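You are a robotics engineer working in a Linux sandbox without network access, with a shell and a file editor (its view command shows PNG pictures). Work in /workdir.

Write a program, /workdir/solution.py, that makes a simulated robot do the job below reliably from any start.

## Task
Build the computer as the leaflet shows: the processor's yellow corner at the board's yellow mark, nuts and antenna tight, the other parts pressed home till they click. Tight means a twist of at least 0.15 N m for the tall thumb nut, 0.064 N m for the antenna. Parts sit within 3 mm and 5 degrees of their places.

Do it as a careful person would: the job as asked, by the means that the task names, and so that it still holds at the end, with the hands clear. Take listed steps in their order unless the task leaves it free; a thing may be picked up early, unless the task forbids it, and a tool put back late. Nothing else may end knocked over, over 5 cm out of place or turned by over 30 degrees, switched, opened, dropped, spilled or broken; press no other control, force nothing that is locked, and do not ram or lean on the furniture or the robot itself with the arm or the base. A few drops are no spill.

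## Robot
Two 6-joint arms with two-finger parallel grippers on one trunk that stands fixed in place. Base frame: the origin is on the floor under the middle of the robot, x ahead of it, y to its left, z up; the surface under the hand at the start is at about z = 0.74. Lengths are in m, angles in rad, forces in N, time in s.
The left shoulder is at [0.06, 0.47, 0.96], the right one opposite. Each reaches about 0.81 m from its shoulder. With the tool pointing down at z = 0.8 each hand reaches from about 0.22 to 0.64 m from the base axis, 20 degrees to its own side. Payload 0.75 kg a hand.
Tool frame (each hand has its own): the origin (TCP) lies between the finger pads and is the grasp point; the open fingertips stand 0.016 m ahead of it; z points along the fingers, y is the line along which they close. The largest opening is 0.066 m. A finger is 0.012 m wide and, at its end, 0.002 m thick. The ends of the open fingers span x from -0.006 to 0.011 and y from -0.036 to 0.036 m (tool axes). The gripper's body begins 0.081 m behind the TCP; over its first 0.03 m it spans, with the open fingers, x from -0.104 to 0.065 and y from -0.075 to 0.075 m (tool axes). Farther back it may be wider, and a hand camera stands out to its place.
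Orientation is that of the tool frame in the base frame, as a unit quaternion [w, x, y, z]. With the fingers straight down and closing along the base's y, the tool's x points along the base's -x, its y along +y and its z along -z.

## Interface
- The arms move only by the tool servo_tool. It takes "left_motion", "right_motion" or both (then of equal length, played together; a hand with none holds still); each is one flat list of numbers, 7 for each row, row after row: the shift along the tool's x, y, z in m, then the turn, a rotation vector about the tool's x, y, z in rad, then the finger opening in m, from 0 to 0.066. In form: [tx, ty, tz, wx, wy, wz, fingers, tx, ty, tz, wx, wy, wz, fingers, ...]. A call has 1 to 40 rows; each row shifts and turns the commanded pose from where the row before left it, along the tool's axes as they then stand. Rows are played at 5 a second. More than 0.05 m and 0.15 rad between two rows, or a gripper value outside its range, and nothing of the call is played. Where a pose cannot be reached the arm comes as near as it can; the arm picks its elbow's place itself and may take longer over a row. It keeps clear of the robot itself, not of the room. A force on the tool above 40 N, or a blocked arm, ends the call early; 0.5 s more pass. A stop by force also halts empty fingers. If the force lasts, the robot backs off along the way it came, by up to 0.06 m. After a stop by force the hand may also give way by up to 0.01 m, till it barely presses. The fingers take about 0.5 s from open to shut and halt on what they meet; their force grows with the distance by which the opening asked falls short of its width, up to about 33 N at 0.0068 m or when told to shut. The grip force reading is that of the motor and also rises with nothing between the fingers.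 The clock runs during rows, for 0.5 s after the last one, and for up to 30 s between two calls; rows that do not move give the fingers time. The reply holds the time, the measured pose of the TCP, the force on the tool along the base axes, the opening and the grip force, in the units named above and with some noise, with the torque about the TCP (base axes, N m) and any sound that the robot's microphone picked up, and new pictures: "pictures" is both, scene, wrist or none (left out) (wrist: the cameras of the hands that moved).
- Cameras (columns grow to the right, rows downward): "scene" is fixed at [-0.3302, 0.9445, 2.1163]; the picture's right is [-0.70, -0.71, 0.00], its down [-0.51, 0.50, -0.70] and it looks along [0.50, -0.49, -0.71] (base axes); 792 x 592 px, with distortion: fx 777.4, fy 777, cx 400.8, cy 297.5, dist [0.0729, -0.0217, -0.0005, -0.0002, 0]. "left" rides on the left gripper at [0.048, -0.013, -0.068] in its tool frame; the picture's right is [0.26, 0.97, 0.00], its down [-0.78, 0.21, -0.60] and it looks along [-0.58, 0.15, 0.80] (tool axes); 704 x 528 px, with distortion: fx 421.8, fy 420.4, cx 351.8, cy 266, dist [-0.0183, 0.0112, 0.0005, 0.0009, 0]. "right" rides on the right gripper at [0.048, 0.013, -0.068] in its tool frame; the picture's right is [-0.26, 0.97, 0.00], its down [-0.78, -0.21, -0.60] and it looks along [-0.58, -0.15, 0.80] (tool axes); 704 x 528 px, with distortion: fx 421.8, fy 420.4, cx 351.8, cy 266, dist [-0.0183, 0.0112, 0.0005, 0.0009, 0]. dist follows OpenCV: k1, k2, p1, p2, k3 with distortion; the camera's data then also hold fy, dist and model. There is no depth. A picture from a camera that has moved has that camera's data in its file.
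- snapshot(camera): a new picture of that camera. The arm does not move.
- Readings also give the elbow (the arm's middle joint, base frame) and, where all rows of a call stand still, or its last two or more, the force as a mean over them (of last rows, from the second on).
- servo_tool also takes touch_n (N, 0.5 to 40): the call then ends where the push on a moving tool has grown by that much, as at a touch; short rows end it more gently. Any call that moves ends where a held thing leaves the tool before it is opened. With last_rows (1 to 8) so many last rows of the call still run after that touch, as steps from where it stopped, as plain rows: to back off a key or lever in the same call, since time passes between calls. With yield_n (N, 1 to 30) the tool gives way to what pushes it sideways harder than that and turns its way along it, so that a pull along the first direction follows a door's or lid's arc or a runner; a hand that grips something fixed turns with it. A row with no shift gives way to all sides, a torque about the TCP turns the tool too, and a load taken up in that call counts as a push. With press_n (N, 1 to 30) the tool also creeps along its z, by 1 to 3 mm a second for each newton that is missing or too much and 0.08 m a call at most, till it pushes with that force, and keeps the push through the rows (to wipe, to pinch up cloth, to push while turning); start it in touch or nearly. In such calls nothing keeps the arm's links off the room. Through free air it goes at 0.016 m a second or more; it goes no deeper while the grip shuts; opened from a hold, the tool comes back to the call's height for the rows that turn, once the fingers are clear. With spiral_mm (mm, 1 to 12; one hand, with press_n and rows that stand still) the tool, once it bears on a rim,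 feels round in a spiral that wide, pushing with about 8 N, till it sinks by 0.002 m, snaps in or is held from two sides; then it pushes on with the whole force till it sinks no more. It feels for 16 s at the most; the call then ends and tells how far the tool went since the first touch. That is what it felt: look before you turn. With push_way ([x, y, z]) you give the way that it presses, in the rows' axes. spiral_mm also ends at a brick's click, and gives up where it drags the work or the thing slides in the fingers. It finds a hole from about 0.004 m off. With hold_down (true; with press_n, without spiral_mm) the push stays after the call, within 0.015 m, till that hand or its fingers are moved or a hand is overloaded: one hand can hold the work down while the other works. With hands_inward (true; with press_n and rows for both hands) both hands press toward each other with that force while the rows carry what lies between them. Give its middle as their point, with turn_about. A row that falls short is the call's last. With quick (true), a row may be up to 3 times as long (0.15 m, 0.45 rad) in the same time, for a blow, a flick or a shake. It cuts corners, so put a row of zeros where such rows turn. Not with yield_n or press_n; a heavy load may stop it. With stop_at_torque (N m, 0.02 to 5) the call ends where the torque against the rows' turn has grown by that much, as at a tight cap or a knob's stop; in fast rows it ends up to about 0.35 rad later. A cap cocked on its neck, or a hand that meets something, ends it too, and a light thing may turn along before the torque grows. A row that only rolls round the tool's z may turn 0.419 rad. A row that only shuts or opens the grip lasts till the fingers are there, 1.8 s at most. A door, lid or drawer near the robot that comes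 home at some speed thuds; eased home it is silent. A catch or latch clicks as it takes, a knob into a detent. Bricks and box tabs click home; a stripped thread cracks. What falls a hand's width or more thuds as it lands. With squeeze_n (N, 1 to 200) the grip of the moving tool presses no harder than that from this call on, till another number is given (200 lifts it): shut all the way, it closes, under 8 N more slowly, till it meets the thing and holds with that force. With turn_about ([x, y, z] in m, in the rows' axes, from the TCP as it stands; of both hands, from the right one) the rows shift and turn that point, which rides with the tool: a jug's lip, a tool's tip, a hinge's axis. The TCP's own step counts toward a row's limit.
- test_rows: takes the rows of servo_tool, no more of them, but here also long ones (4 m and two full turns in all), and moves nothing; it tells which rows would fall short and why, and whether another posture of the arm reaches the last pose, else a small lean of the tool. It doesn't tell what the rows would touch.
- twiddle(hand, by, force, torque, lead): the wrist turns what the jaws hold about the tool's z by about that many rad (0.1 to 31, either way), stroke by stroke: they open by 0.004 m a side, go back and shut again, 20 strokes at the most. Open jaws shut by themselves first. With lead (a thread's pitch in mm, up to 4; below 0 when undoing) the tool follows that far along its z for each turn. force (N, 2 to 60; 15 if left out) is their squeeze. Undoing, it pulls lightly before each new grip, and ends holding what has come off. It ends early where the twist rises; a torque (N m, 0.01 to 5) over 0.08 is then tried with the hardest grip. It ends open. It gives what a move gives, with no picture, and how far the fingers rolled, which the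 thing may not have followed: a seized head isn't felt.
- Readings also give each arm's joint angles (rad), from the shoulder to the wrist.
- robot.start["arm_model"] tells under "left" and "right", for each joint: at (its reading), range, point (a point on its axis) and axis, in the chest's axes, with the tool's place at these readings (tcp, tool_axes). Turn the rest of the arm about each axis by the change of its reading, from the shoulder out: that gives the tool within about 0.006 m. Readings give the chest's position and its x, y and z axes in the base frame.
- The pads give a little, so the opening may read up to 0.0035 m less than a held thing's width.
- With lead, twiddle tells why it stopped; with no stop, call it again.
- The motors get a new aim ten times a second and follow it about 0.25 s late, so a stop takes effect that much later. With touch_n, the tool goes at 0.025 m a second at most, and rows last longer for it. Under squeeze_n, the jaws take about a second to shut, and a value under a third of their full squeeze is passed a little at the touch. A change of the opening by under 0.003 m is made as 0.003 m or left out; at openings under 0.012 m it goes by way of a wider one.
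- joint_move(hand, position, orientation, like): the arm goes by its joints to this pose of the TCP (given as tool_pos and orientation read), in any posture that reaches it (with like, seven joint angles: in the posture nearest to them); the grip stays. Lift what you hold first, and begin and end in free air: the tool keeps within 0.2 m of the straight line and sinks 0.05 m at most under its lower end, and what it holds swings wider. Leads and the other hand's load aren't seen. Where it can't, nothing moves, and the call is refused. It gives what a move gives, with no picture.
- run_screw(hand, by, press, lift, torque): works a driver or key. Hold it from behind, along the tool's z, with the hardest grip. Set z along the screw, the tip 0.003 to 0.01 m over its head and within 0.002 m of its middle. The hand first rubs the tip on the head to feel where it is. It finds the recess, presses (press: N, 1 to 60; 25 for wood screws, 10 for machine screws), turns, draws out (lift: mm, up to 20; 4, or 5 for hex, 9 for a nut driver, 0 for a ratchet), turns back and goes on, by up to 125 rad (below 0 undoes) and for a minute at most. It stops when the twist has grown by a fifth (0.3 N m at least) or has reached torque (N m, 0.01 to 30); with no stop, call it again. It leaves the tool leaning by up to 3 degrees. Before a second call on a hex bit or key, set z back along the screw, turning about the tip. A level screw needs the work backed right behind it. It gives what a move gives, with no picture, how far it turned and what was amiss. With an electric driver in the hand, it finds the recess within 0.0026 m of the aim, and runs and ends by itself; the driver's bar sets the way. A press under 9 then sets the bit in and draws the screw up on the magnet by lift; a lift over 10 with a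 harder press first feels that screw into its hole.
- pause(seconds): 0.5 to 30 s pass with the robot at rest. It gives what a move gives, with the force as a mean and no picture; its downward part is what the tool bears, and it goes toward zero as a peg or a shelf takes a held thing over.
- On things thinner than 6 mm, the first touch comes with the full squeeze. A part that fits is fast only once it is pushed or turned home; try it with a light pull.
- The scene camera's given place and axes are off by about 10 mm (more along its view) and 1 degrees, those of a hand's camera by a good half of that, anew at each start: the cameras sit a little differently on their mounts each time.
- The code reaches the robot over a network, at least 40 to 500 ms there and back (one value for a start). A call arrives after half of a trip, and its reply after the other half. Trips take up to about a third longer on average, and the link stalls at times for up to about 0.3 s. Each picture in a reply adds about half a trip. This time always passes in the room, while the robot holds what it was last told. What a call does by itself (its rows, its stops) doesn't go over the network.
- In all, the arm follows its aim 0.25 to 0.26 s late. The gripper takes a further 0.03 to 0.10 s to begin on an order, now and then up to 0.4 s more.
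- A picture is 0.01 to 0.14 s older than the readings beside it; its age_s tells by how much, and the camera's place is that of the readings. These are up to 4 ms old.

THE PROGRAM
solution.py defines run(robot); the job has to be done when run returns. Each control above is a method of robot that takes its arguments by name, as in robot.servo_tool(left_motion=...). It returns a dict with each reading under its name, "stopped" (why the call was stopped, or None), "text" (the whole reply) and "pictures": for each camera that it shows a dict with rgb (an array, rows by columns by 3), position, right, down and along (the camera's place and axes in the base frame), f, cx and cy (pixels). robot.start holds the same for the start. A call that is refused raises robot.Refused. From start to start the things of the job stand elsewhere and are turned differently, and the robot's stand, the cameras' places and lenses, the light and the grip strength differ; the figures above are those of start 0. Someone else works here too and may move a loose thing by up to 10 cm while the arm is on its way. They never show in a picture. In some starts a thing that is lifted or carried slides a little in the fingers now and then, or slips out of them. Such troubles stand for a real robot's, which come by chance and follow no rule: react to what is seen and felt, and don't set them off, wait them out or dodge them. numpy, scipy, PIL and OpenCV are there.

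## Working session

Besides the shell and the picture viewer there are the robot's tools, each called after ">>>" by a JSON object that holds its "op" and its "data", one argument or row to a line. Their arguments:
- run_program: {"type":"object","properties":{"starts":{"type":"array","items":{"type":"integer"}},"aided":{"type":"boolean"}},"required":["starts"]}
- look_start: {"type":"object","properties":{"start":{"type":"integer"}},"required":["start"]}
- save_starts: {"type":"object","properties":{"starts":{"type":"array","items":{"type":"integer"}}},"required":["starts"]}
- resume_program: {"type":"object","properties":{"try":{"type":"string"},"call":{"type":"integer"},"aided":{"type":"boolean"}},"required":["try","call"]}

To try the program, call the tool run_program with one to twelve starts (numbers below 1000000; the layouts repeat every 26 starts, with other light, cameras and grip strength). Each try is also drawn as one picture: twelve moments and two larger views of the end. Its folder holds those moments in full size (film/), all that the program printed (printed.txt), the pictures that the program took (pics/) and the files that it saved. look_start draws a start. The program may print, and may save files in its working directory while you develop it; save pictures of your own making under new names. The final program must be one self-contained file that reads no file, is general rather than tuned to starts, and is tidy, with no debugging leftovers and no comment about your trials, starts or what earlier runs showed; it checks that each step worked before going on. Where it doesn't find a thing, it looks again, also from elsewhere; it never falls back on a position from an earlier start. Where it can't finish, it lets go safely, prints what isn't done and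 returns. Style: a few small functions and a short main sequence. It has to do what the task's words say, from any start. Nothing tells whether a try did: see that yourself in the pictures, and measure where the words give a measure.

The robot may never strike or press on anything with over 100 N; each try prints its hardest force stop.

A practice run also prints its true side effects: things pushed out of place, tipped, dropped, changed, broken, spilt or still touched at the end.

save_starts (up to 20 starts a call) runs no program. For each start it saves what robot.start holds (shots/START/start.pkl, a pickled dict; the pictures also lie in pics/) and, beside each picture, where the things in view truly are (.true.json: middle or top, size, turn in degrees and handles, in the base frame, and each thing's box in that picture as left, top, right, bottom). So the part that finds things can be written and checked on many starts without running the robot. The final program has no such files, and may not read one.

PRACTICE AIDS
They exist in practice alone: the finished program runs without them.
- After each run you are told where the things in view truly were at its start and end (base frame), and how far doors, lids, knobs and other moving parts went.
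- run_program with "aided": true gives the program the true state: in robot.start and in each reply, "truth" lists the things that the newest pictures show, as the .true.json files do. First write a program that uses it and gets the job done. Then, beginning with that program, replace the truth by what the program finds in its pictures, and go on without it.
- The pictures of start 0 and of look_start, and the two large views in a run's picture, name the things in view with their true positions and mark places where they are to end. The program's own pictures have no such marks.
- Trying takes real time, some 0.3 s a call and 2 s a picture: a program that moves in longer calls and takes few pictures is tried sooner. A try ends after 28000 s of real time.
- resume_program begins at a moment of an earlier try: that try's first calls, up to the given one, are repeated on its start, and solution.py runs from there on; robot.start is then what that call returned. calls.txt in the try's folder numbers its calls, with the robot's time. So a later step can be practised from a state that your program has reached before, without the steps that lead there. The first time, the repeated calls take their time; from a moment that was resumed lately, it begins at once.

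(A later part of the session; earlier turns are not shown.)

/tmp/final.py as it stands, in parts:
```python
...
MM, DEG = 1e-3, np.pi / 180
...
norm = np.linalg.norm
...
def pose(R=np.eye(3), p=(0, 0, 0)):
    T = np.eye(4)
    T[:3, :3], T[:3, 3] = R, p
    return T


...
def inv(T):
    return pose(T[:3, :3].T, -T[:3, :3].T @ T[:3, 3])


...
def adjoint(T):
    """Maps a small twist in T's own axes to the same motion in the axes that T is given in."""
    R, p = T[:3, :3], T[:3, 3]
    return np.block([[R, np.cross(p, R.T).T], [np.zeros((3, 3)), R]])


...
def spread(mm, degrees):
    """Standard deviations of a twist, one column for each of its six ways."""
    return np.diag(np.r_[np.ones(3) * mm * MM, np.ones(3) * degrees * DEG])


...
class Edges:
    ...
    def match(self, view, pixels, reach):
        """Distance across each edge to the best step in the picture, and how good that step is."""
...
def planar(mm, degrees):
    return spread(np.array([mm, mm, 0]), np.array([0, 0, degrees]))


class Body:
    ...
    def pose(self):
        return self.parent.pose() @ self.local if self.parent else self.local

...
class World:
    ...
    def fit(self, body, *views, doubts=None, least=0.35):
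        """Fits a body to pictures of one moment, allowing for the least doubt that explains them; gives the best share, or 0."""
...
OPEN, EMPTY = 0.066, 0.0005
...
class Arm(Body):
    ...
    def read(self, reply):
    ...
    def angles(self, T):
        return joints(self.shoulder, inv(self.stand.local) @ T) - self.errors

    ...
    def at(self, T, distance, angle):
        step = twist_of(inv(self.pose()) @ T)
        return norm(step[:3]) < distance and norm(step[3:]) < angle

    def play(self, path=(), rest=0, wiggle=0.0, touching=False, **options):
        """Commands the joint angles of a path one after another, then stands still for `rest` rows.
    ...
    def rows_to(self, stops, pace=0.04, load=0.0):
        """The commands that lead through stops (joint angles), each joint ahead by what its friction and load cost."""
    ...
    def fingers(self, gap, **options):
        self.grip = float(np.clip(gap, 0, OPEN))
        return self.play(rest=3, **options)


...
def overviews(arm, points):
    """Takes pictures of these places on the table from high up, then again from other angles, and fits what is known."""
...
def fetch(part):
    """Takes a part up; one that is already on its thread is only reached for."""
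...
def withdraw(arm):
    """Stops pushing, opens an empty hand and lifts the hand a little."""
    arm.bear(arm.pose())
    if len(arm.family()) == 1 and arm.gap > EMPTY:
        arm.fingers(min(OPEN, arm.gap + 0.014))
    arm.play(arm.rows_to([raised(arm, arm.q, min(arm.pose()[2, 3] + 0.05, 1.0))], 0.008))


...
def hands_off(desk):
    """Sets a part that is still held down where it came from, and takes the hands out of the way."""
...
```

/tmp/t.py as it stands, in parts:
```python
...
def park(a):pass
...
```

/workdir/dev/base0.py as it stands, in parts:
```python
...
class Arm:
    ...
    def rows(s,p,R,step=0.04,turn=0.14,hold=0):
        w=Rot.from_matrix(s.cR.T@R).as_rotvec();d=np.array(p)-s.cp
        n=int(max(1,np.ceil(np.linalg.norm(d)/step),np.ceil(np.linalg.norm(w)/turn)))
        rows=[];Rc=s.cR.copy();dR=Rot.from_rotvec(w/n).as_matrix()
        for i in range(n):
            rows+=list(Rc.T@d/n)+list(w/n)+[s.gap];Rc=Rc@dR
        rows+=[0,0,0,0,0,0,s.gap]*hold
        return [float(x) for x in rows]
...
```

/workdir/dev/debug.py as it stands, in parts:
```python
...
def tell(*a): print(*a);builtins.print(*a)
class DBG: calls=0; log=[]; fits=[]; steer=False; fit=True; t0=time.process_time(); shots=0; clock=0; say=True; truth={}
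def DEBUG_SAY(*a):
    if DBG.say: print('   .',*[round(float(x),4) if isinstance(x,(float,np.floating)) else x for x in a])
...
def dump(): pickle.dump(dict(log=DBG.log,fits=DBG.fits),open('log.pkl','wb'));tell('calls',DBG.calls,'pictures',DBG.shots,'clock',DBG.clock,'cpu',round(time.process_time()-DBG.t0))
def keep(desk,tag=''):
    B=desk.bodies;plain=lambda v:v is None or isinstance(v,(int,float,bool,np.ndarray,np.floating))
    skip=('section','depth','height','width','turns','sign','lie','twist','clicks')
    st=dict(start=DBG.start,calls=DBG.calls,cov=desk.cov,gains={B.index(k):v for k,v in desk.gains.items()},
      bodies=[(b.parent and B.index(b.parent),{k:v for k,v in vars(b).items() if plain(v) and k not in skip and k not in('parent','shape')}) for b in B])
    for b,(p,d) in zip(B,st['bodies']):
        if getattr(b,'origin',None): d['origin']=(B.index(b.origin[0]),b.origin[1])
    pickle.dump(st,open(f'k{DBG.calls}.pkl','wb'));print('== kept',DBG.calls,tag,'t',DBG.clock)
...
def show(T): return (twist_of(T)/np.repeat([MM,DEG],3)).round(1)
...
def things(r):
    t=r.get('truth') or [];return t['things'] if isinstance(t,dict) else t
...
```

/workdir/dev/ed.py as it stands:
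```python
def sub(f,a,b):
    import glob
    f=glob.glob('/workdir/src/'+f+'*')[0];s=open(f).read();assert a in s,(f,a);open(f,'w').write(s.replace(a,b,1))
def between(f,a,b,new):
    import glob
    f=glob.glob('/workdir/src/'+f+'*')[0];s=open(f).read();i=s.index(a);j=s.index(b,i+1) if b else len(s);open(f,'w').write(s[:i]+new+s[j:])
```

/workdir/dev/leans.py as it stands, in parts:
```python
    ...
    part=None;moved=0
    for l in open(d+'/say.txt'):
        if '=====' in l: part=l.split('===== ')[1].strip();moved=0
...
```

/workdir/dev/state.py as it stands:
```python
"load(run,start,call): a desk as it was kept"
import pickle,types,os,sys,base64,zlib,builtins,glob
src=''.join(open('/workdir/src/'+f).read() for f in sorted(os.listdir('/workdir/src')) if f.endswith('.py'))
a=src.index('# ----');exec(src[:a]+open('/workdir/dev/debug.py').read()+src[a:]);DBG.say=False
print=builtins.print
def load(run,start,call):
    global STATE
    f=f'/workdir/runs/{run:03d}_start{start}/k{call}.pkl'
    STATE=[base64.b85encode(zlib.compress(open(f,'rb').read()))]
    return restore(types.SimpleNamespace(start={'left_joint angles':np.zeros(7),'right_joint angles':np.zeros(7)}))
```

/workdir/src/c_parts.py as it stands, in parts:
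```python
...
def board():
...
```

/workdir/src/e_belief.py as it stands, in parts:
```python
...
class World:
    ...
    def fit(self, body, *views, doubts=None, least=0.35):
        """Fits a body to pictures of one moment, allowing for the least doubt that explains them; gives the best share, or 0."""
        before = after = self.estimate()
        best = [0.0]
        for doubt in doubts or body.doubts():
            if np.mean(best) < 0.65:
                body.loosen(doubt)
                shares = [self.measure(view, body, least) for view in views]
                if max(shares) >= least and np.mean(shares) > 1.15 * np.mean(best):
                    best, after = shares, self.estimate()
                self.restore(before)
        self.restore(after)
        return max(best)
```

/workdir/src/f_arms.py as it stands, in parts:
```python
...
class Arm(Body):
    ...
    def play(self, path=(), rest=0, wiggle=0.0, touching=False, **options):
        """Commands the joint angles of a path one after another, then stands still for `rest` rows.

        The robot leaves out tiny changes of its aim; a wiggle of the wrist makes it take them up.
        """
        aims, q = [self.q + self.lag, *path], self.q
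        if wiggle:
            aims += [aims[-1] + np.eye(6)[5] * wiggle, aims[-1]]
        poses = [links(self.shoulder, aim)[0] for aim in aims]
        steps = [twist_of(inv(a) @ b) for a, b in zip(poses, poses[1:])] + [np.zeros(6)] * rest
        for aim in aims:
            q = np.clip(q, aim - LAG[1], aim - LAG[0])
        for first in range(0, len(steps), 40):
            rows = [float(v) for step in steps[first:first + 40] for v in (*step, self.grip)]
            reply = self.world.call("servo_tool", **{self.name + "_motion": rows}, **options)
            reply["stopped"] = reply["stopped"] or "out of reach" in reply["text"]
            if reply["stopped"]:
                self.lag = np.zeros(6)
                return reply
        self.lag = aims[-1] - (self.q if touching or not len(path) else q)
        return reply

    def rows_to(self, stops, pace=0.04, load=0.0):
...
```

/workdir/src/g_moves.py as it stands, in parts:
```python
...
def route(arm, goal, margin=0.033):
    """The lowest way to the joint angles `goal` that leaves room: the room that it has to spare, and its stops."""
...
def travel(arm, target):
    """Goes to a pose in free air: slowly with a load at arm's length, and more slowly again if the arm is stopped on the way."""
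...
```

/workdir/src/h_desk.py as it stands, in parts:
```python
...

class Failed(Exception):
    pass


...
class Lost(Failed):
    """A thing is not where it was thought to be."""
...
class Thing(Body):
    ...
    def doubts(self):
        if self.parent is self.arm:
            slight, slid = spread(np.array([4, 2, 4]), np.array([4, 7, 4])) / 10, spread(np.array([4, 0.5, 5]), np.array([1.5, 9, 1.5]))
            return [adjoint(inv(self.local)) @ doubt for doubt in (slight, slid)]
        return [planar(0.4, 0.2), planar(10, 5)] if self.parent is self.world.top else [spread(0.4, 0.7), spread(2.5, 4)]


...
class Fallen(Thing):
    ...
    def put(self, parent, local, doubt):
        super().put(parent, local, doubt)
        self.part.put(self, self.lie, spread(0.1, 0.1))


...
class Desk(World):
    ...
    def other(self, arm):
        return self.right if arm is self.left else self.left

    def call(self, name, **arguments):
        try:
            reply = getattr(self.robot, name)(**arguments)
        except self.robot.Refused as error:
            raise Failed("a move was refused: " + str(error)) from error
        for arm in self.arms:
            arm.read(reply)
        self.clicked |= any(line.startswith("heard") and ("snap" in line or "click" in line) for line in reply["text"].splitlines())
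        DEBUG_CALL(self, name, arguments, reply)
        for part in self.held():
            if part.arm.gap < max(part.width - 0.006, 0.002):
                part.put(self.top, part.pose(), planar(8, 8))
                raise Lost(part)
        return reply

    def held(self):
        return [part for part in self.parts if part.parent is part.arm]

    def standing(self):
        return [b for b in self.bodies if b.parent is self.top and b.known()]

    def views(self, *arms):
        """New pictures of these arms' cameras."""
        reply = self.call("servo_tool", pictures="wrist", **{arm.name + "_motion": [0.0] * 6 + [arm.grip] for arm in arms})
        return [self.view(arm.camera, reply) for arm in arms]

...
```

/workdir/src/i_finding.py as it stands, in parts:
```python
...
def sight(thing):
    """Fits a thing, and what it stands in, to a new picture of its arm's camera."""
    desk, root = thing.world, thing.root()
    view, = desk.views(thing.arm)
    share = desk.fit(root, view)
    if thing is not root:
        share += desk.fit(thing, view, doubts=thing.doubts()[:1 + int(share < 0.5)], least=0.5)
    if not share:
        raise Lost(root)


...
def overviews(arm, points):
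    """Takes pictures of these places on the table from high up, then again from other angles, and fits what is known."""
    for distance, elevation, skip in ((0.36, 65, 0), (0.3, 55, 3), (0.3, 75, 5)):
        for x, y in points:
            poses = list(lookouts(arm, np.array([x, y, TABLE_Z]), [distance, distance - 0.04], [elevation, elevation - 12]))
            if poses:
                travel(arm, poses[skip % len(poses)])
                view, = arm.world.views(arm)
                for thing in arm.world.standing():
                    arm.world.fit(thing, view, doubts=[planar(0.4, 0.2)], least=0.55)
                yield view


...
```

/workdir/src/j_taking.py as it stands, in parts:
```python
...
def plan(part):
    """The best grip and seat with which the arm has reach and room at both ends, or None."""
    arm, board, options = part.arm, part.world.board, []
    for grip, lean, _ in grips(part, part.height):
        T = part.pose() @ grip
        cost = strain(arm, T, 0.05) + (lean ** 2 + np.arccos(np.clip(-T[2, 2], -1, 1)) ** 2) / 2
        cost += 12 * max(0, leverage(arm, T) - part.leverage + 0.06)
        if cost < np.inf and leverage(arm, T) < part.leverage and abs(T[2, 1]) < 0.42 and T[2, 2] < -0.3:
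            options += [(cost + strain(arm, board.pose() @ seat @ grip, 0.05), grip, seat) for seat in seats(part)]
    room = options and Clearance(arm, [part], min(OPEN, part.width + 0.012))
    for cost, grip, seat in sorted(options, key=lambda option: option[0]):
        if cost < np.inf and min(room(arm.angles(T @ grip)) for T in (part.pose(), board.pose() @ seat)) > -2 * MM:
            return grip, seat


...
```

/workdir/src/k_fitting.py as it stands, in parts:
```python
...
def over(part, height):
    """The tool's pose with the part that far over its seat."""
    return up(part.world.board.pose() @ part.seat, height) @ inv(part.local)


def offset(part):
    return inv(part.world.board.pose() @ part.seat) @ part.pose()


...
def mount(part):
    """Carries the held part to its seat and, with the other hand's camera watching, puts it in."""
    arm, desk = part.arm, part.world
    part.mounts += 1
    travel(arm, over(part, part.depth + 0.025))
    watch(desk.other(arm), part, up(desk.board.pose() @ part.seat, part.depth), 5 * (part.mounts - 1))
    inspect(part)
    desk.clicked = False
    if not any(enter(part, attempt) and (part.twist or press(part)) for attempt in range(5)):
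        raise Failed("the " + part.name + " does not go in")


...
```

```bash
cd /workdir && python3 - <<'EOF'
exec(open('/workdir/dev/ed.py').read())
sub('f','''            if reply["stopped"]:
                self.lag = np.zeros(6)
                return reply
        self.lag = aims[-1] - (self.q if touching or not len(path) else q)
        return reply
''','''            if reply["stopped"]:
                break
        self.lag = np.zeros(6) if reply["stopped"] else aims[-1] - (self.q if touching or not len(path) else q)
        self.world.mind_loads()
        return reply
''')
sub('h','''        for part in self.held():
            if part.arm.gap < max(part.width - 0.006, 0.002):
                part.put(self.top, part.pose(), planar(8, 8))
                raise Lost(part)
        return reply
''','''        return reply

    def mind_loads(self):
        for part in self.held():
            if part.arm.gap < EMPTY:
                part.put(self.top, part.pose(), planar(8, 8))
                raise Lost(part)
''')
sub('h','''        return [self.view(arm.camera, reply) for arm in arms]''','''        self.mind_loads()
        return [self.view(arm.camera, reply) for arm in arms]''')
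sub('h','''            slight, slid = spread(np.array([4, 2, 4]), np.array([4, 7, 4])) / 10, spread(np.array([4, 0.5, 5]), np.array([1.5, 9, 1.5]))
            return [adjoint(inv(self.local)) @ doubt for doubt in (slight, slid)]
''','''            slight, slid = [adjoint(inv(self.local)) @ doubt for doubt in (SLIGHT, SLID)]
            return [slight, slid, np.c_[slid, np.r_[self.pose()[2, :3] * 15 * MM, 0, 0, 0]]]
''')
sub('h','''class Failed(Exception):''','''SLIGHT, SLID = spread((0.4, 0.2, 0.4), (0.4, 0.7, 0.4)), spread((4, 0.5, 5), (1.5, 9, 1.5))


class Failed(Exception):''')
sub('e','''        for doubt in doubts or body.doubts():
            if np.mean(best) < 0.65:''','''        for doubt, enough in zip(doubts or body.doubts(), (1, 0.65, 0.5)):
            if np.mean(best) < enough:''')
sub('i','least=0.5)\n','least=0.55)\n')
import re,glob
for f in glob.glob('src/*.py'):
    s=open(f).read();t=re.sub(r'spread\(np\.array\(\[([^\]]*)\]\)',r'spread((\1)',s);t=re.sub(r'(spread\(\([^)]*\), )np\.array\(\[([^\]]*)\]\)',r'\1(\2)',t)
    if t!=s: open(f,'w').write(t)
EOF
grep -n "spread((" src/*.py | cut -c1-170
cat > dev/replay.py <<'EOF'
"R=Replay(run,start,k); R.to(call) feeds the logged readings; R.views(call) gives that call's pictures"
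exec(open('/workdir/dev/state.py').read())
import json
class Replay:
    def __init__(s,run,start,k):
        s.desk=load(run,start,k);s.d=f'/workdir/runs/{run:03d}_start{start}';s.log=pickle.load(open(s.d+'/log.pkl','rb'))['log'];s.n=k;s.files={}
        for side in ('left','right'):
            ls=[l for l in s.log if l['args'].get('pictures')=='wrist' and side+'_motion' in l['args']]
            fs=sorted(glob.glob(f'{s.d}/pics/*_{side}.png'),key=lambda f:int(f.split('/')[-1].split('_')[0]))[-len(ls):] if ls else []
            for l,f in zip(ls,fs): s.files[l['n'],side]=f
    def to(s,n):
        for l in s.log:
            if s.n<l['n']<=n:
                for a in s.desk.arms: a.read(l['r'])
        s.n=DBG.calls=n
    def shots(s,a=0,b=9999): return sorted(k for k in s.files if a<=k[0]<=b)
    def view(s,n,side):
        s.to(n);f=s.files[n,side];p=json.load(open(f[:-3]+'json'));p['rgb']=cv2.imread(f)[...,::-1]
        return s.desk.view(getattr(s.desk,side).camera,{'pictures':{side:p}})
os.makedirs('/tmp/rp',exist_ok=True);os.chdir('/tmp/rp')
EOF
cat > /tmp/t1.py <<'EOF'
exec(open('/workdir/dev/replay.py').read())
R=Replay(60,310,959);desk=R.desk;vs=[R.view(963,s) for s in ('left','right')];p=desk.parts[14]
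desk.fit(desk.board,*vs);print(desk.fit(p,*vs),show(offset(p)))
EOF
python3 /tmp/t1.py
```

```text
src/e_belief.py:6:    return spread((mm, mm, 0), (0, 0, degrees))
src/f_arms.py:9:MOUNT = spread((4.5, 4.5, 8), 0.5)
src/h_desk.py:5:SLIGHT, SLID = spread((0.4, 0.2, 0.4), (0.4, 0.7, 0.4)), spread((4, 0.5, 5), (1.5, 9, 1.5))
src/h_desk.py:108:        self.top.put(None, np.eye(4), adjoint(on_table(0.5, 0, 0)) @ spread((0, 0, 0.7), (0.05, 0.05, 0)))
src/j_taking.py:118:    part.put(arm, inv(held), adjoint(held) @ spread((1.0, 0.5, 1.0), (1, 1.5, 1)))
   . fit 963 left board 0.73 900 u 0.5 [-0.3 -0.1  0.2 -0.  -0.  -0. ]
   . fit 963 right board 1.0 57 u 0.6 [ 0.3 -0.5 -0.4 -0.  -0.  -0. ]
   . fit 963 left graphics card 0.21 700 u 1.7 [-0.2 -0.7 -0.9 -1.7  0.5 -0.7]
   . fit 963 right graphics card 0.23 458 u 3.3 [-0.3 -4.6  0.2 -4.6 -0.4  1.4]
   . fit 963 left graphics card 0.25 699 u 2.5 [ -0.9   0.7 -11.3  -1.5   0.4   1.3]
   . fit 963 right graphics card 0.38 688 u 1.8 [-0.8 -3.9 -7.7 -7.5  0.4  1. ]
   . fit 963 left graphics card 0.61 691 u 2.0 [  1.1  -2.9 -27.1  -3.4  -0.8  -0.3]
   . fit 963 right graphics card 0.69 562 u 3.1 [-0.3  0.5  1.   0.3  0.3  0.6]
0.6898947799465005 [ 0.9 -4.2  2.  -3.7 -1.4  0.4]
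```

```bash
cd /workdir && python3 - <<'EOF'
exec(open('/workdir/dev/ed.py').read())
sub('k','travel(arm, over(part, part.depth + 0.025))','travel(arm, over(part, part.depth + 0.032))')
sub('j','abs(T[2, 1]) < 0.42 and T[2, 2] < -0.3:','abs(T[2, 1]) < 0.42 and T[2, 2] < -0.45:')
EOF
cat > dev/xd.py <<'EOF'
def drop(part,rng):
    arm=part.arm
    path=arm.rows_to(route(arm,arm.angles(over(part,part.depth+0.032)))[1],0.03);n=max(1,int(rng.uniform(.1,.95)*len(path)))
    arm.play(path[:n]);arm.grip=min(OPEN,arm.gap+.012);at=part.pose();arm.play(path[n:n+2],rest=3)
    part.put(arm.world.top,part.pose(),planar(8,8));print('DROPPED',part.name,show(at))
    keep(arm.world,'dropped '+part.name)
def build(desk):
    rng=np.random.default_rng(int(abs(desk.board.pose()[0,3])*1e6))
    for part in desk.parts:
        DEBUG_SAY("=====", part.name)
        try:
            park(desk.other(part.arm));fetch(part);drop(part,rng)
            x,y=part.pose()[:2,3];part.put(desk.top,None,spread(0,0))
            for v in itertools.islice(overviews(part.arm,[(x,y)]),2): keep(desk,'looked '+part.name)
        except (Failed,Hopeless) as e:
            tell('SKIP',part.name,e);withdraw(part.arm);part.arm.fingers(OPEN) if not desk.held() else hands_off(desk)
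EOF
python3 dev/make.py dev/xd.py; cat dev/make.py
```

```text
"make.py [experiment.py ...] [state.pkl ...]: writes solution.py from src, the debug hooks and an experiment"
import sys,os,base64,zlib
src=''.join(open('/workdir/src/'+f).read() for f in sorted(os.listdir('/workdir/src')) if f.endswith('.py'))
a=src.index('# ----')
src=src[:a]+open('/workdir/dev/debug.py').read()+src[a:]+'\nSTATE=[]\n'
for f in sys.argv[1:]: src+='\nSTATE+=[%r]\n'%base64.b85encode(zlib.compress(open(f,'rb').read())) if f.endswith('.pkl') else '\n'+open(f).read()
src+='''
_run=run
def run(robot):
    try:
        if not STATE: begin(robot)
        _run(robot)
    except Exception: print(traceback.format_exc());tell(traceback.format_exc()[-300:])
    finally: dump()
'''
open('/workdir/solution.py','w').write(src)
```

>>> {"op": "run_program", "data": {
  "starts": [321,322,323,324,325,326],
  "aided": true
}}

```text
start 321: the program ran to its end; ended at 748 s after 495 calls; force stops 0; side effects: none; picture: runs/061_start321/film.png
truly, at the start (base frame, m): processor middle [0.73, 0.291, 0.759], turned -88.0 degrees; cooler middle [0.789, 0.381, 0.754], turned -78.0 degrees; tall thumb nut middle [0.484, 0.494, 0.76], turned -85.0 degrees; tall thumb nut middle [0.46, 0.424, 0.76], turned -92.0 degrees; cooler fan middle [0.679, 0.48, 0.748], turned -78.0 degrees; red memory stick middle [0.564, 0.346, 0.763], turned -91.0 degrees; white memory stick middle [0.564, 0.384, 0.763], turned -91.0 degrees; white memory stick middle [0.563, 0.308, 0.763], turned -91.0 degrees; red memory stick middle [0.563, 0.27, 0.763], turned -91.0 degrees; graphics card middle [0.698, -0.264, 0.782], turned -84.0 degrees; sound card middle [0.648, -0.269, 0.773], turned -84.0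 degrees; teal drive middle [0.551, -0.159, 0.794], turned -96.0 degrees; teal drive middle [0.546, -0.206, 0.794], turned -96.0 degrees; purple heat sink middle [0.558, -0.299, 0.748], turned -97.0 degrees; yellow flash stick middle [0.351, -0.155, 0.77], turned -73.0 degrees; antenna middle [0.368, -0.213, 0.801], turned -73.0 degrees
truly, at the end (base frame, m): 
SKIP thumb nut I have lost the thumb nut
Not done: processor, cooler, thumb nut, thumb nut, fan, white memory stick, white memory stick, red memory stick, red memory stick, drive, drive, flash stick, heat sink, antenna, graphics card, sound card
calls 495 pictures 82 clock 748.4 cpu 33

start 322: the program ran to its end; ended at 782 s after 482 calls; force stops 0; side effects: none; picture: runs/061_start322/film.png
truly, at the start (base frame, m): processor middle [0.688, 0.318, 0.759], turned -108.0 degrees; cooler middle [0.614, 0.419, 0.754], turned -73.0 degrees; tall thumb nut middle [0.586, 0.553, 0.76], turned -116.0 degrees; tall thumb nut middle [0.507, 0.526, 0.76], turned -107.0 degrees; cooler fan middle [0.655, 0.54, 0.748], turned -69.0 degrees; red memory stick middle [0.433, 0.417, 0.763], turned -91.0 degrees; white memory stick middle [0.433, 0.455, 0.763], turned -91.0 degrees; white memory stick middle [0.432, 0.379, 0.763], turned -91.0 degrees; red memory stick middle [0.431, 0.341, 0.763], turned -91.0 degrees; graphics card middle [0.636, -0.218, 0.782], turned -87.0 degrees; sound card middle [0.587, -0.221, 0.773], turned -87.0 degrees; teal drive middle [0.49, -0.11, 0.794], turned -92.0 degrees; teal drive middle [0.489, -0.158, 0.794], turned -92.0 degrees; purple heat sink middle [0.486, -0.27, 0.748], turned -78.0 degrees; yellow flash stick middle [0.317, -0.028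, 0.77], turned -104.0 degrees; antenna middle [0.303, -0.086, 0.801], turned -104.0 degrees
truly, at the end (base frame, m): processor middle [0.54, 0.196, 0.743], turned -100.0 degrees; cooler middle [0.612, 0.418, 0.754], turned -72.0 degrees; tall thumb nut middle [0.435, 0.21, 0.787], turned -165.0 degrees; tall thumb nut middle [0.494, 0.188, 0.753], turned 29.0 degrees; cooler fan middle [0.654, 0.511, 0.748], turned -72.0 degrees; red memory stick middle [0.391, 0.236, 0.77], turned 95.0 degrees; white memory stick middle [0.434, 0.396, 0.763], turned -97.0 degrees; white memory stick middle [0.435, 0.365, 0.764], turned 89.0 degrees; red memory stick middle [0.428, 0.345, 0.77], turned -91.0 degrees; graphics card middle [0.568, -0.062, 0.761], turned -24.0 degrees; sound card middle [0.337, 0.111, 0.777], turned -107.0 degrees; teal drive middle [0.488, -0.144, 0.794], turned -84.0 degrees; teal drive middle [0.465, -0.091, 0.758], turned -84.0 degrees; purple heat sink middle [0.355, -0.075, 0.751], turned -11.0 degrees; yellow flash stick middle [0.347, 0.003, 0.755], turned 12.0 degrees; antenna middle [0.306, -0.102, 0.801], turned -99.0 degrees
SKIP cooler I have lost the cooler
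SKIP drive I have lost the drive rack
Not done: processor, cooler, thumb nut, thumb nut, fan, white memory stick, white memory stick, red memory stick, red memory stick, drive, drive, flash stick, heat sink, antenna, graphics card, sound card
calls 482 pictures 84 clock 781.5 cpu 38

start 323: the program ran to its end; ended at 778 s after 474 calls; force stops 0; side effects: none; picture: runs/061_start323/film.png
truly, at the start (base frame, m): processor middle [0.573, 0.242, 0.759], turned -92.0 degrees; cooler middle [0.609, 0.324, 0.754], turned -77.0 degrees; tall thumb nut middle [0.467, 0.442, 0.76], turned -88.0 degrees; tall thumb nut middle [0.499, 0.392, 0.76], turned -86.0 degrees; cooler fan middle [0.703, 0.437, 0.748], turned -92.0 degrees; red memory stick middle [0.45, 0.298, 0.763], turned -91.0 degrees; white memory stick middle [0.451, 0.336, 0.763], turned -91.0 degrees; white memory stick middle [0.45, 0.26, 0.763], turned -91.0 degrees; red memory stick middle [0.449, 0.222, 0.763], turned -91.0 degrees; graphics card middle [0.682, -0.328, 0.782], turned -91.0 degrees; sound card middle [0.633, -0.327, 0.773], turned -91.0 degrees; teal drive middle [0.513, -0.224, 0.794], turned -84.0 degrees; teal drive middle [0.518, -0.271, 0.794], turned -84.0 degrees; purple heat sink middle [0.397, -0.284, 0.748], turned -91.0 degrees; yellow flash stick middle [0.365, -0.158, 0.77], turned -90.0 degrees; antenna middle [0.365, -0.218, 0.801], turned -90.0 degrees
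truly, at the end (base frame, m): 
SKIP red memory stick I have lost the red memory stick
Not done: processor, cooler, thumb nut, thumb nut, fan, white memory stick, white memory stick, red memory stick, red memory stick, drive, drive, flash stick, heat sink, antenna, graphics card, sound card
calls 474 pictures 83 clock 778.1 cpu 32

start 324: the program ran to its end; ended at 909 s after 478 calls; force stops 3, the hardest at 47 N; side effects: none; picture: runs/061_start324/film.png
truly, at the start (base frame, m): processor middle [0.588, 0.275, 0.759], turned -104.0 degrees; cooler middle [0.762, 0.348, 0.754], turned -55.0 degrees; tall thumb nut middle [0.643, 0.406, 0.76], turned -60.0 degrees; tall thumb nut middle [0.557, 0.491, 0.76], turned -92.0 degrees; cooler fan middle [0.687, 0.505, 0.748], turned -119.0 degrees; red memory stick middle [0.425, 0.344, 0.763], turned -67.0 degrees; white memory stick middle [0.41, 0.379, 0.763], turned -67.0 degrees; white memory stick middle [0.44, 0.309, 0.763], turned -67.0 degrees; red memory stick middle [0.455, 0.274, 0.763], turned -67.0 degrees; graphics card middle [0.68, -0.238, 0.782], turned -104.0 degrees; sound card middle [0.631, -0.226, 0.773], turned -104.0 degrees; teal drive middle [0.508, -0.173, 0.794], turned -79.0 degrees; teal drive middle [0.516, -0.221, 0.794], turned -79.0 degrees; purple heat sink middle [0.509, -0.292, 0.748], turned -75.0 degrees; yellow flash stick middle [0.397, -0.186, 0.77], turned -111.0 degrees; antenna middle [0.376, -0.242, 0.801], turned -111.0 degrees
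truly, at the end (base frame, m): processor middle [0.585, 0.156, 0.743], turned -89.0 degrees; cooler middle [0.458, 0.118, 0.785], turned -79.0 degrees; tall thumb nut middle [0.586, 0.232, 0.749], turned 170.0 degrees; tall thumb nut middle [0.573, 0.44, 0.76], turned -95.0 degrees; cooler fan middle [0.627, 0.177, 0.751], turned -7.0 degrees; red memory stick middle [0.451, 0.223, 0.764], turned -89.0 degrees; white memory stick middle [0.465, 0.222, 0.749], turned -90.0 degrees; white memory stick middle [0.485, 0.257, 0.756], turned -67.0 degrees; red memory stick middle [0.509, 0.226, 0.756], turned 91.0 degrees; graphics card middle [0.654, -0.204, 0.796], turned -118.0 degrees; sound card middle [0.616, -0.218, 0.773], turned -115.0 degrees; teal drive middle [0.434, -0.202, 0.753], turned -14.0 degrees; teal drive middle [0.598, -0.107, 0.744], turned -68.0 degrees; purple heat sink middle [0.541, -0.191, 0.77], turned -76.0 degrees; yellow flash stick middle [0.383, -0.183, 0.77], turned -104.0 degrees; antenna middle [0.348, -0.136, 0.787], turned -94.0 degrees
SKIP red memory stick a move was refused: row 1 steps farther than a row can; nothing moved
SKIP flash stick something has stopped the right hand
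SKIP sound card something has stopped the right hand
Not done: processor, cooler, thumb nut, thumb nut, fan, white memory stick, white memory stick, red memory stick, red memory stick, drive, drive, flash stick, heat sink, antenna, graphics card, sound card
calls 477 pictures 80 clock 908.7 cpu 32

start 325: the program ran to its end; ended at 742 s after 492 calls; force stops 0; side effects: none; picture: runs/061_start325/film.png
truly, at the start (base frame, m): processor middle [0.685, 0.243, 0.759], turned -111.0 degrees; cooler middle [0.731, 0.33, 0.754], turned -101.0 degrees; tall thumb nut middle [0.63, 0.393, 0.76], turned -60.0 degrees; tall thumb nut middle [0.61, 0.302, 0.76], turned -124.0 degrees; cooler fan middle [0.776, 0.436, 0.748], turned -95.0 degrees; red memory stick middle [0.498, 0.303, 0.763], turned -86.0 degrees; white memory stick middle [0.495, 0.341, 0.763], turned -86.0 degrees; white memory stick middle [0.501, 0.265, 0.763], turned -86.0 degrees; red memory stick middle [0.504, 0.227, 0.763], turned -86.0 degrees; graphics card middle [0.707, -0.325, 0.782], turned -95.0 degrees; sound card middle [0.658, -0.321, 0.773], turned -95.0 degrees; teal drive middle [0.543, -0.23, 0.794], turned -81.0 degrees; teal drive middle [0.55, -0.278, 0.794], turned -81.0 degrees; purple heat sink middle [0.491, -0.362, 0.748], turned -70.0 degrees; yellow flash stick middle [0.385, -0.131, 0.77], turned -121.0 degrees; antenna middle [0.355, -0.182, 0.801], turned -121.0 degrees
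truly, at the end (base frame, m): processor middle [0.55, 0.126, 0.743], turned -95.0 degrees; cooler middle [0.437, 0.093, 0.781], turned -94.0 degrees; tall thumb nut middle [0.619, 0.349, 0.76], turned -67.0 degrees; tall thumb nut middle [0.585, 0.255, 0.76], turned -102.0 degrees; cooler fan middle [0.532, 0.078, 0.754], turned -91.0 degrees; red memory stick middle [0.494, 0.308, 0.766], turned -85.0 degrees; white memory stick middle [0.489, 0.332, 0.763], turned -79.0 degrees; white memory stick middle [0.497, 0.264, 0.769], turned -85.0 degrees; red memory stick middle [0.636, 0.08, 0.743], turned -155.0 degrees; graphics card middle [0.578, -0.044, 0.761], turned -115.0 degrees; sound card middle [0.374, 0.03, 0.778], turned -101.0 degrees; teal drive middle [0.618, -0.043, 0.744], turned 166.0 degrees; teal drive middle [0.41, -0.052, 0.777], turned 93.0 degrees; purple heat sink middle [0.321, -0.07, 0.764], turned 119.0 degrees; yellow flash stick middle [0.247, -0.172, 0.744], turned -169.0 degrees; antenna middle [0.243, -0.121, 0.747], turned -147.0 degrees
Not done: processor, cooler, thumb nut, thumb nut, fan, white memory stick, white memory stick, red memory stick, red memory stick, drive, drive, flash stick, heat sink, antenna, graphics card, sound card
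calls 492 pictures 86 clock 742.2 cpu 33

start 326: the program ran to its end; ended at 800 s after 542 calls; force stops 0; side effects: none; picture: runs/061_start326/film.png
truly, at the start (base frame, m): processor middle [0.625, 0.292, 0.759], turned -88.0 degrees; cooler middle [0.733, 0.331, 0.754], turned -89.0 degrees; tall thumb nut middle [0.582, 0.396, 0.76], turned -104.0 degrees; tall thumb nut middle [0.446, 0.402, 0.76], turned -102.0 degrees; cooler fan middle [0.652, 0.438, 0.748], turned -73.0 degrees; red memory stick middle [0.466, 0.295, 0.763], turned -102.0 degrees; white memory stick middle [0.474, 0.332, 0.763], turned -102.0 degrees; white memory stick middle [0.458, 0.258, 0.763], turned -102.0 degrees; red memory stick middle [0.45, 0.221, 0.763], turned -102.0 degrees; graphics card middle [0.683, -0.291, 0.782], turned -71.0 degrees; sound card middle [0.637, -0.307, 0.773], turned -71.0 degrees; teal drive middle [0.519, -0.23, 0.794], turned -107.0 degrees; teal drive middle [0.505, -0.276, 0.794], turned -107.0 degrees; purple heat sink middle [0.493, -0.388, 0.748], turned -111.0 degrees; yellow flash stick middle [0.343, -0.097, 0.77], turned -105.0 degrees; antenna middle [0.328, -0.155, 0.801], turned -105.0 degrees
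truly, at the end (base frame, m): cooler middle [0.643, 0.216, 0.754], turned -83.0 degrees; tall thumb nut middle [0.458, 0.322, 0.769], turned -99.0 degrees; cooler fan middle [0.492, 0.162, 0.772], turned -86.0 degrees; red memory stick middle [0.448, 0.227, 0.769], turned -102.0 degrees; white memory stick middle [0.468, 0.335, 0.77], turned -102.0 degrees; white memory stick middle [0.408, 0.116, 0.77], turned -94.0 degrees; red memory stick middle [0.395, 0.06, 0.783], turned -63.0 degrees; graphics card middle [0.519, -0.042, 0.774], turned -25.0 degrees; sound card middle [0.298, 0.064, 0.767], turned -75.0 degrees; teal drive middle [0.406, -0.168, 0.775], turned -100.0 degrees; teal drive middle [0.423, -0.066, 0.81], turned -94.0 degrees; purple heat sink middle [0.498, -0.343, 0.748], turned -127.0 degrees; yellow flash stick middle [0.354, -0.077, 0.76], turned -9.0 degrees; antenna middle [0.172, -0.152, 0.747], turned 47.0 degrees; memory holder middle [0.457, 0.278, 0.75], turned -102.0 degrees; antenna holder middle [0.32, -0.177, 0.751], turned -106.0 degrees
88 mishap the board has not come along
Not done: processor, cooler, thumb nut, thumb nut, fan, white memory stick, white memory stick, red memory stick, red memory stick, drive, drive, flash stick, heat sink, antenna, graphics card, sound card
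calls 542 pictures 91 clock 799.6 cpu 34
```

```bash
cd /workdir && cat > dev/landed.py <<'EOF'
"how the dropped parts of a run lie (truth), with crops"
exec(open('/workdir/dev/replay.py').read())
import re
run=int(sys.argv[1]);rows=[];crops=[]
for d in sorted(glob.glob(f'/workdir/runs/{run:03d}_start*')):
    start=int(d.split('start')[1]);log={l['n']:l for l in pickle.load(open(d+'/log.pkl','rb'))['log']};at=None
    for l in open(d+'/say.txt'):
        if l.startswith('DROPPED'): name=l[8:l.index(' [')];at=np.array(l[l.index('[')+1:l.index(']')].split(),float)[:3]*MM;ks=[]
        m=re.match(r'== kept (\d+) looked',l)
        if m:
            ks.append(int(m[1]))
            if len(ks)==2:
                g=[x for k in ks for x in things(log[k]['r']) if name.split()[-1] in x['name'] and (name!='cooler' or x['name']=='cooler') and name.split()[0] in x['name']]
                x=min(g,key=lambda x:norm((x['centre']-at)[:2])) if g else None
                rows.append(dict(start=start,name=name,at=at,ks=ks,truth=x))
                print(start,'%-18s'%name,'from z %3.0f'%(at[2]*1e3-740),*(['moved %3.0f'%(norm((x['centre']-at)[:2])*1e3),'z %3.0f'%(x['centre'][2]*1e3-740),'tilt',x['tilt']] if x else ['not seen']))
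pickle.dump(rows,open(f'/workdir/dev/landed{run}.pkl','wb'));print(rows[0]['truth'])
EOF
python3 dev/landed.py 61 | sort -k2,3 -s | cut -c1-220
```

```text
{'name': 'processor', 'centre': [0.47, 0.099, 0.769], 'size': [0.04, 0.04, 0.006], 'yaw': -127.0, 'tilt': 0, 'foot_top_z': [0.766, 0.772]}
321 antenna            from z  69 not seen
322 antenna            from z  67 moved   7 z  61 tilt 0
323 antenna            from z  63 not seen
324 antenna            from z 110 moved   5 z  47 tilt 0
325 antenna            from z  63 moved  65 z   7 tilt 91
326 antenna            from z  61 moved 129 z   7 tilt 91
321 cooler             from z  72 moved   6 z  14 tilt 0
323 cooler             from z  76 moved  28 z  14 tilt 0
324 cooler             from z  81 moved  22 z  45 tilt 25
325 cooler             from z 159 moved  17 z  41 tilt 1
326 cooler             from z  76 moved  14 z  14 tilt 0
321 drive              from z 148 not seen
321 drive              from z  56 not seen
322 drive              from z 155 moved   9 z  17 tilt 74
323 drive              from z 108 not seen
323 drive              from z  62 not seen
324 drive              from z  57 moved  44 z  54 tilt 0
324 drive              from z 116 moved  71 z  55 tilt 96
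325 drive              from z 101 moved 122 z  15 tilt 90
325 drive              from z  88 moved  33 z  68 tilt 90
326 drive              from z 121 moved  13 z  70 tilt 21
326 drive              from z 105 moved  85 z  35 tilt 90
321 fan                from z  87 not seen
322 fan                from z  94 moved   2 z   8 tilt 0
323 fan                from z  87 moved 102 z  28 tilt 90
324 fan                from z  77 moved 101 z  11 tilt 174
325 fan                from z  90 moved   3 z  63 tilt 1
326 fan                from z  88 moved   5 z  35 tilt 0
321 flash stick        from z  66 not seen
322 flash stick        from z  59 moved  52 z  15 tilt 90
323 flash stick        from z  56 not seen
325 flash stick        from z  73 moved 119 z   4 tilt 90
326 flash stick        from z  56 moved  44 z  20 tilt 90
321 graphics card      from z  84 not seen
322 graphics card      from z 159 moved  15 z  21 tilt 74
323 graphics card      from z  87 not seen
324 graphics card      from z  86 moved  18 z  56 tilt 0
325 graphics card      from z  82 moved  81 z  21 tilt 90
326 graphics card      from z  81 moved  64 z  34 tilt 81
321 heat sink          from z  98 not seen
322 heat sink          from z 143 moved  52 z  11 tilt 90
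323 heat sink          from z 184 not seen
324 heat sink          from z 107 moved  66 z  30 tilt 180
325 heat sink          from z  95 moved  26 z  24 tilt 169
326 heat sink          from z 104 moved  12 z   8 tilt 0
321 processor          from z  97 moved   2 z  29 tilt 0
322 processor          from z  95 moved   3 z   3 tilt 0
323 processor          from z  96 moved  36 z  13 tilt 32
324 processor          from z  98 moved  68 z   3 tilt 180
325 processor          from z  88 moved   5 z   3 tilt 0
326 processor          from z  91 moved  10 z   3 tilt 0
321 red memory stick   from z  87 not seen
321 red memory stick   from z  76 not seen
322 red memory stick   from z 114 moved  13 z  30 tilt 88
322 red memory stick   from z  74 moved   4 z  30 tilt 90
323 red memory stick   from z 122 not seen
324 red memory stick   from z  86 moved   3 z  24 tilt 64
325 red memory stick   from z  87 moved  98 z  18 tilt 92
325 red memory stick   from z  77 moved   6 z  26 tilt 3
326 red memory stick   from z 120 moved  17 z  41 tilt 72
326 red memory stick   from z  88 moved   5 z  29 tilt 29
321 sound card         from z 100 not seen
322 sound card         from z 144 moved  35 z  37 tilt 88
323 sound card         from z 101 not seen
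325 sound card         from z 108 moved  21 z  38 tilt 93
326 sound card         from z  95 moved  37 z  27 tilt 94
321 thumb nut          from z 121 moved  74 z  20 tilt 0
322 thumb nut          from z  74 moved  34 z  13 tilt 100
322 thumb nut          from z  77 moved   2 z  47 tilt 0
323 thumb nut          from z  71 moved  17 z   9 tilt 82
323 thumb nut          from z  76 moved   9 z  20 tilt 0
324 thumb nut          from z  88 moved   2 z  20 tilt 0
324 thumb nut          from z  75 moved  25 z   9 tilt 82
325 thumb nut          from z  68 moved   1 z  20 tilt 39
325 thumb nut          from z  75 moved  20 z  20 tilt 0
326 thumb nut          from z 122 moved  13 z  41 tilt 17
326 thumb nut          from z  69 moved  29 z  11 tilt 75
321 white memory stick from z  72 not seen
321 white memory stick from z  77 not seen
322 white memory stick from z  84 moved   8 z  23 tilt 90
322 white memory stick from z  89 moved   5 z  23 tilt 90
323 white memory stick from z 117 moved  14 z  44 tilt 14
323 white memory stick from z  92 moved   4 z  32 tilt 30
324 white memory stick from z 126 moved  17 z  30 tilt 74
324 white memory stick from z  84 moved  19 z  10 tilt 56
325 white memory stick from z  56 moved  11 z  29 tilt 29
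325 white memory stick from z  80 moved  15 z  23 tilt 90
326 white memory stick from z 126 moved  27 z  30 tilt 90
326 white memory stick from z  58 moved   8 z  30 tilt 0
```

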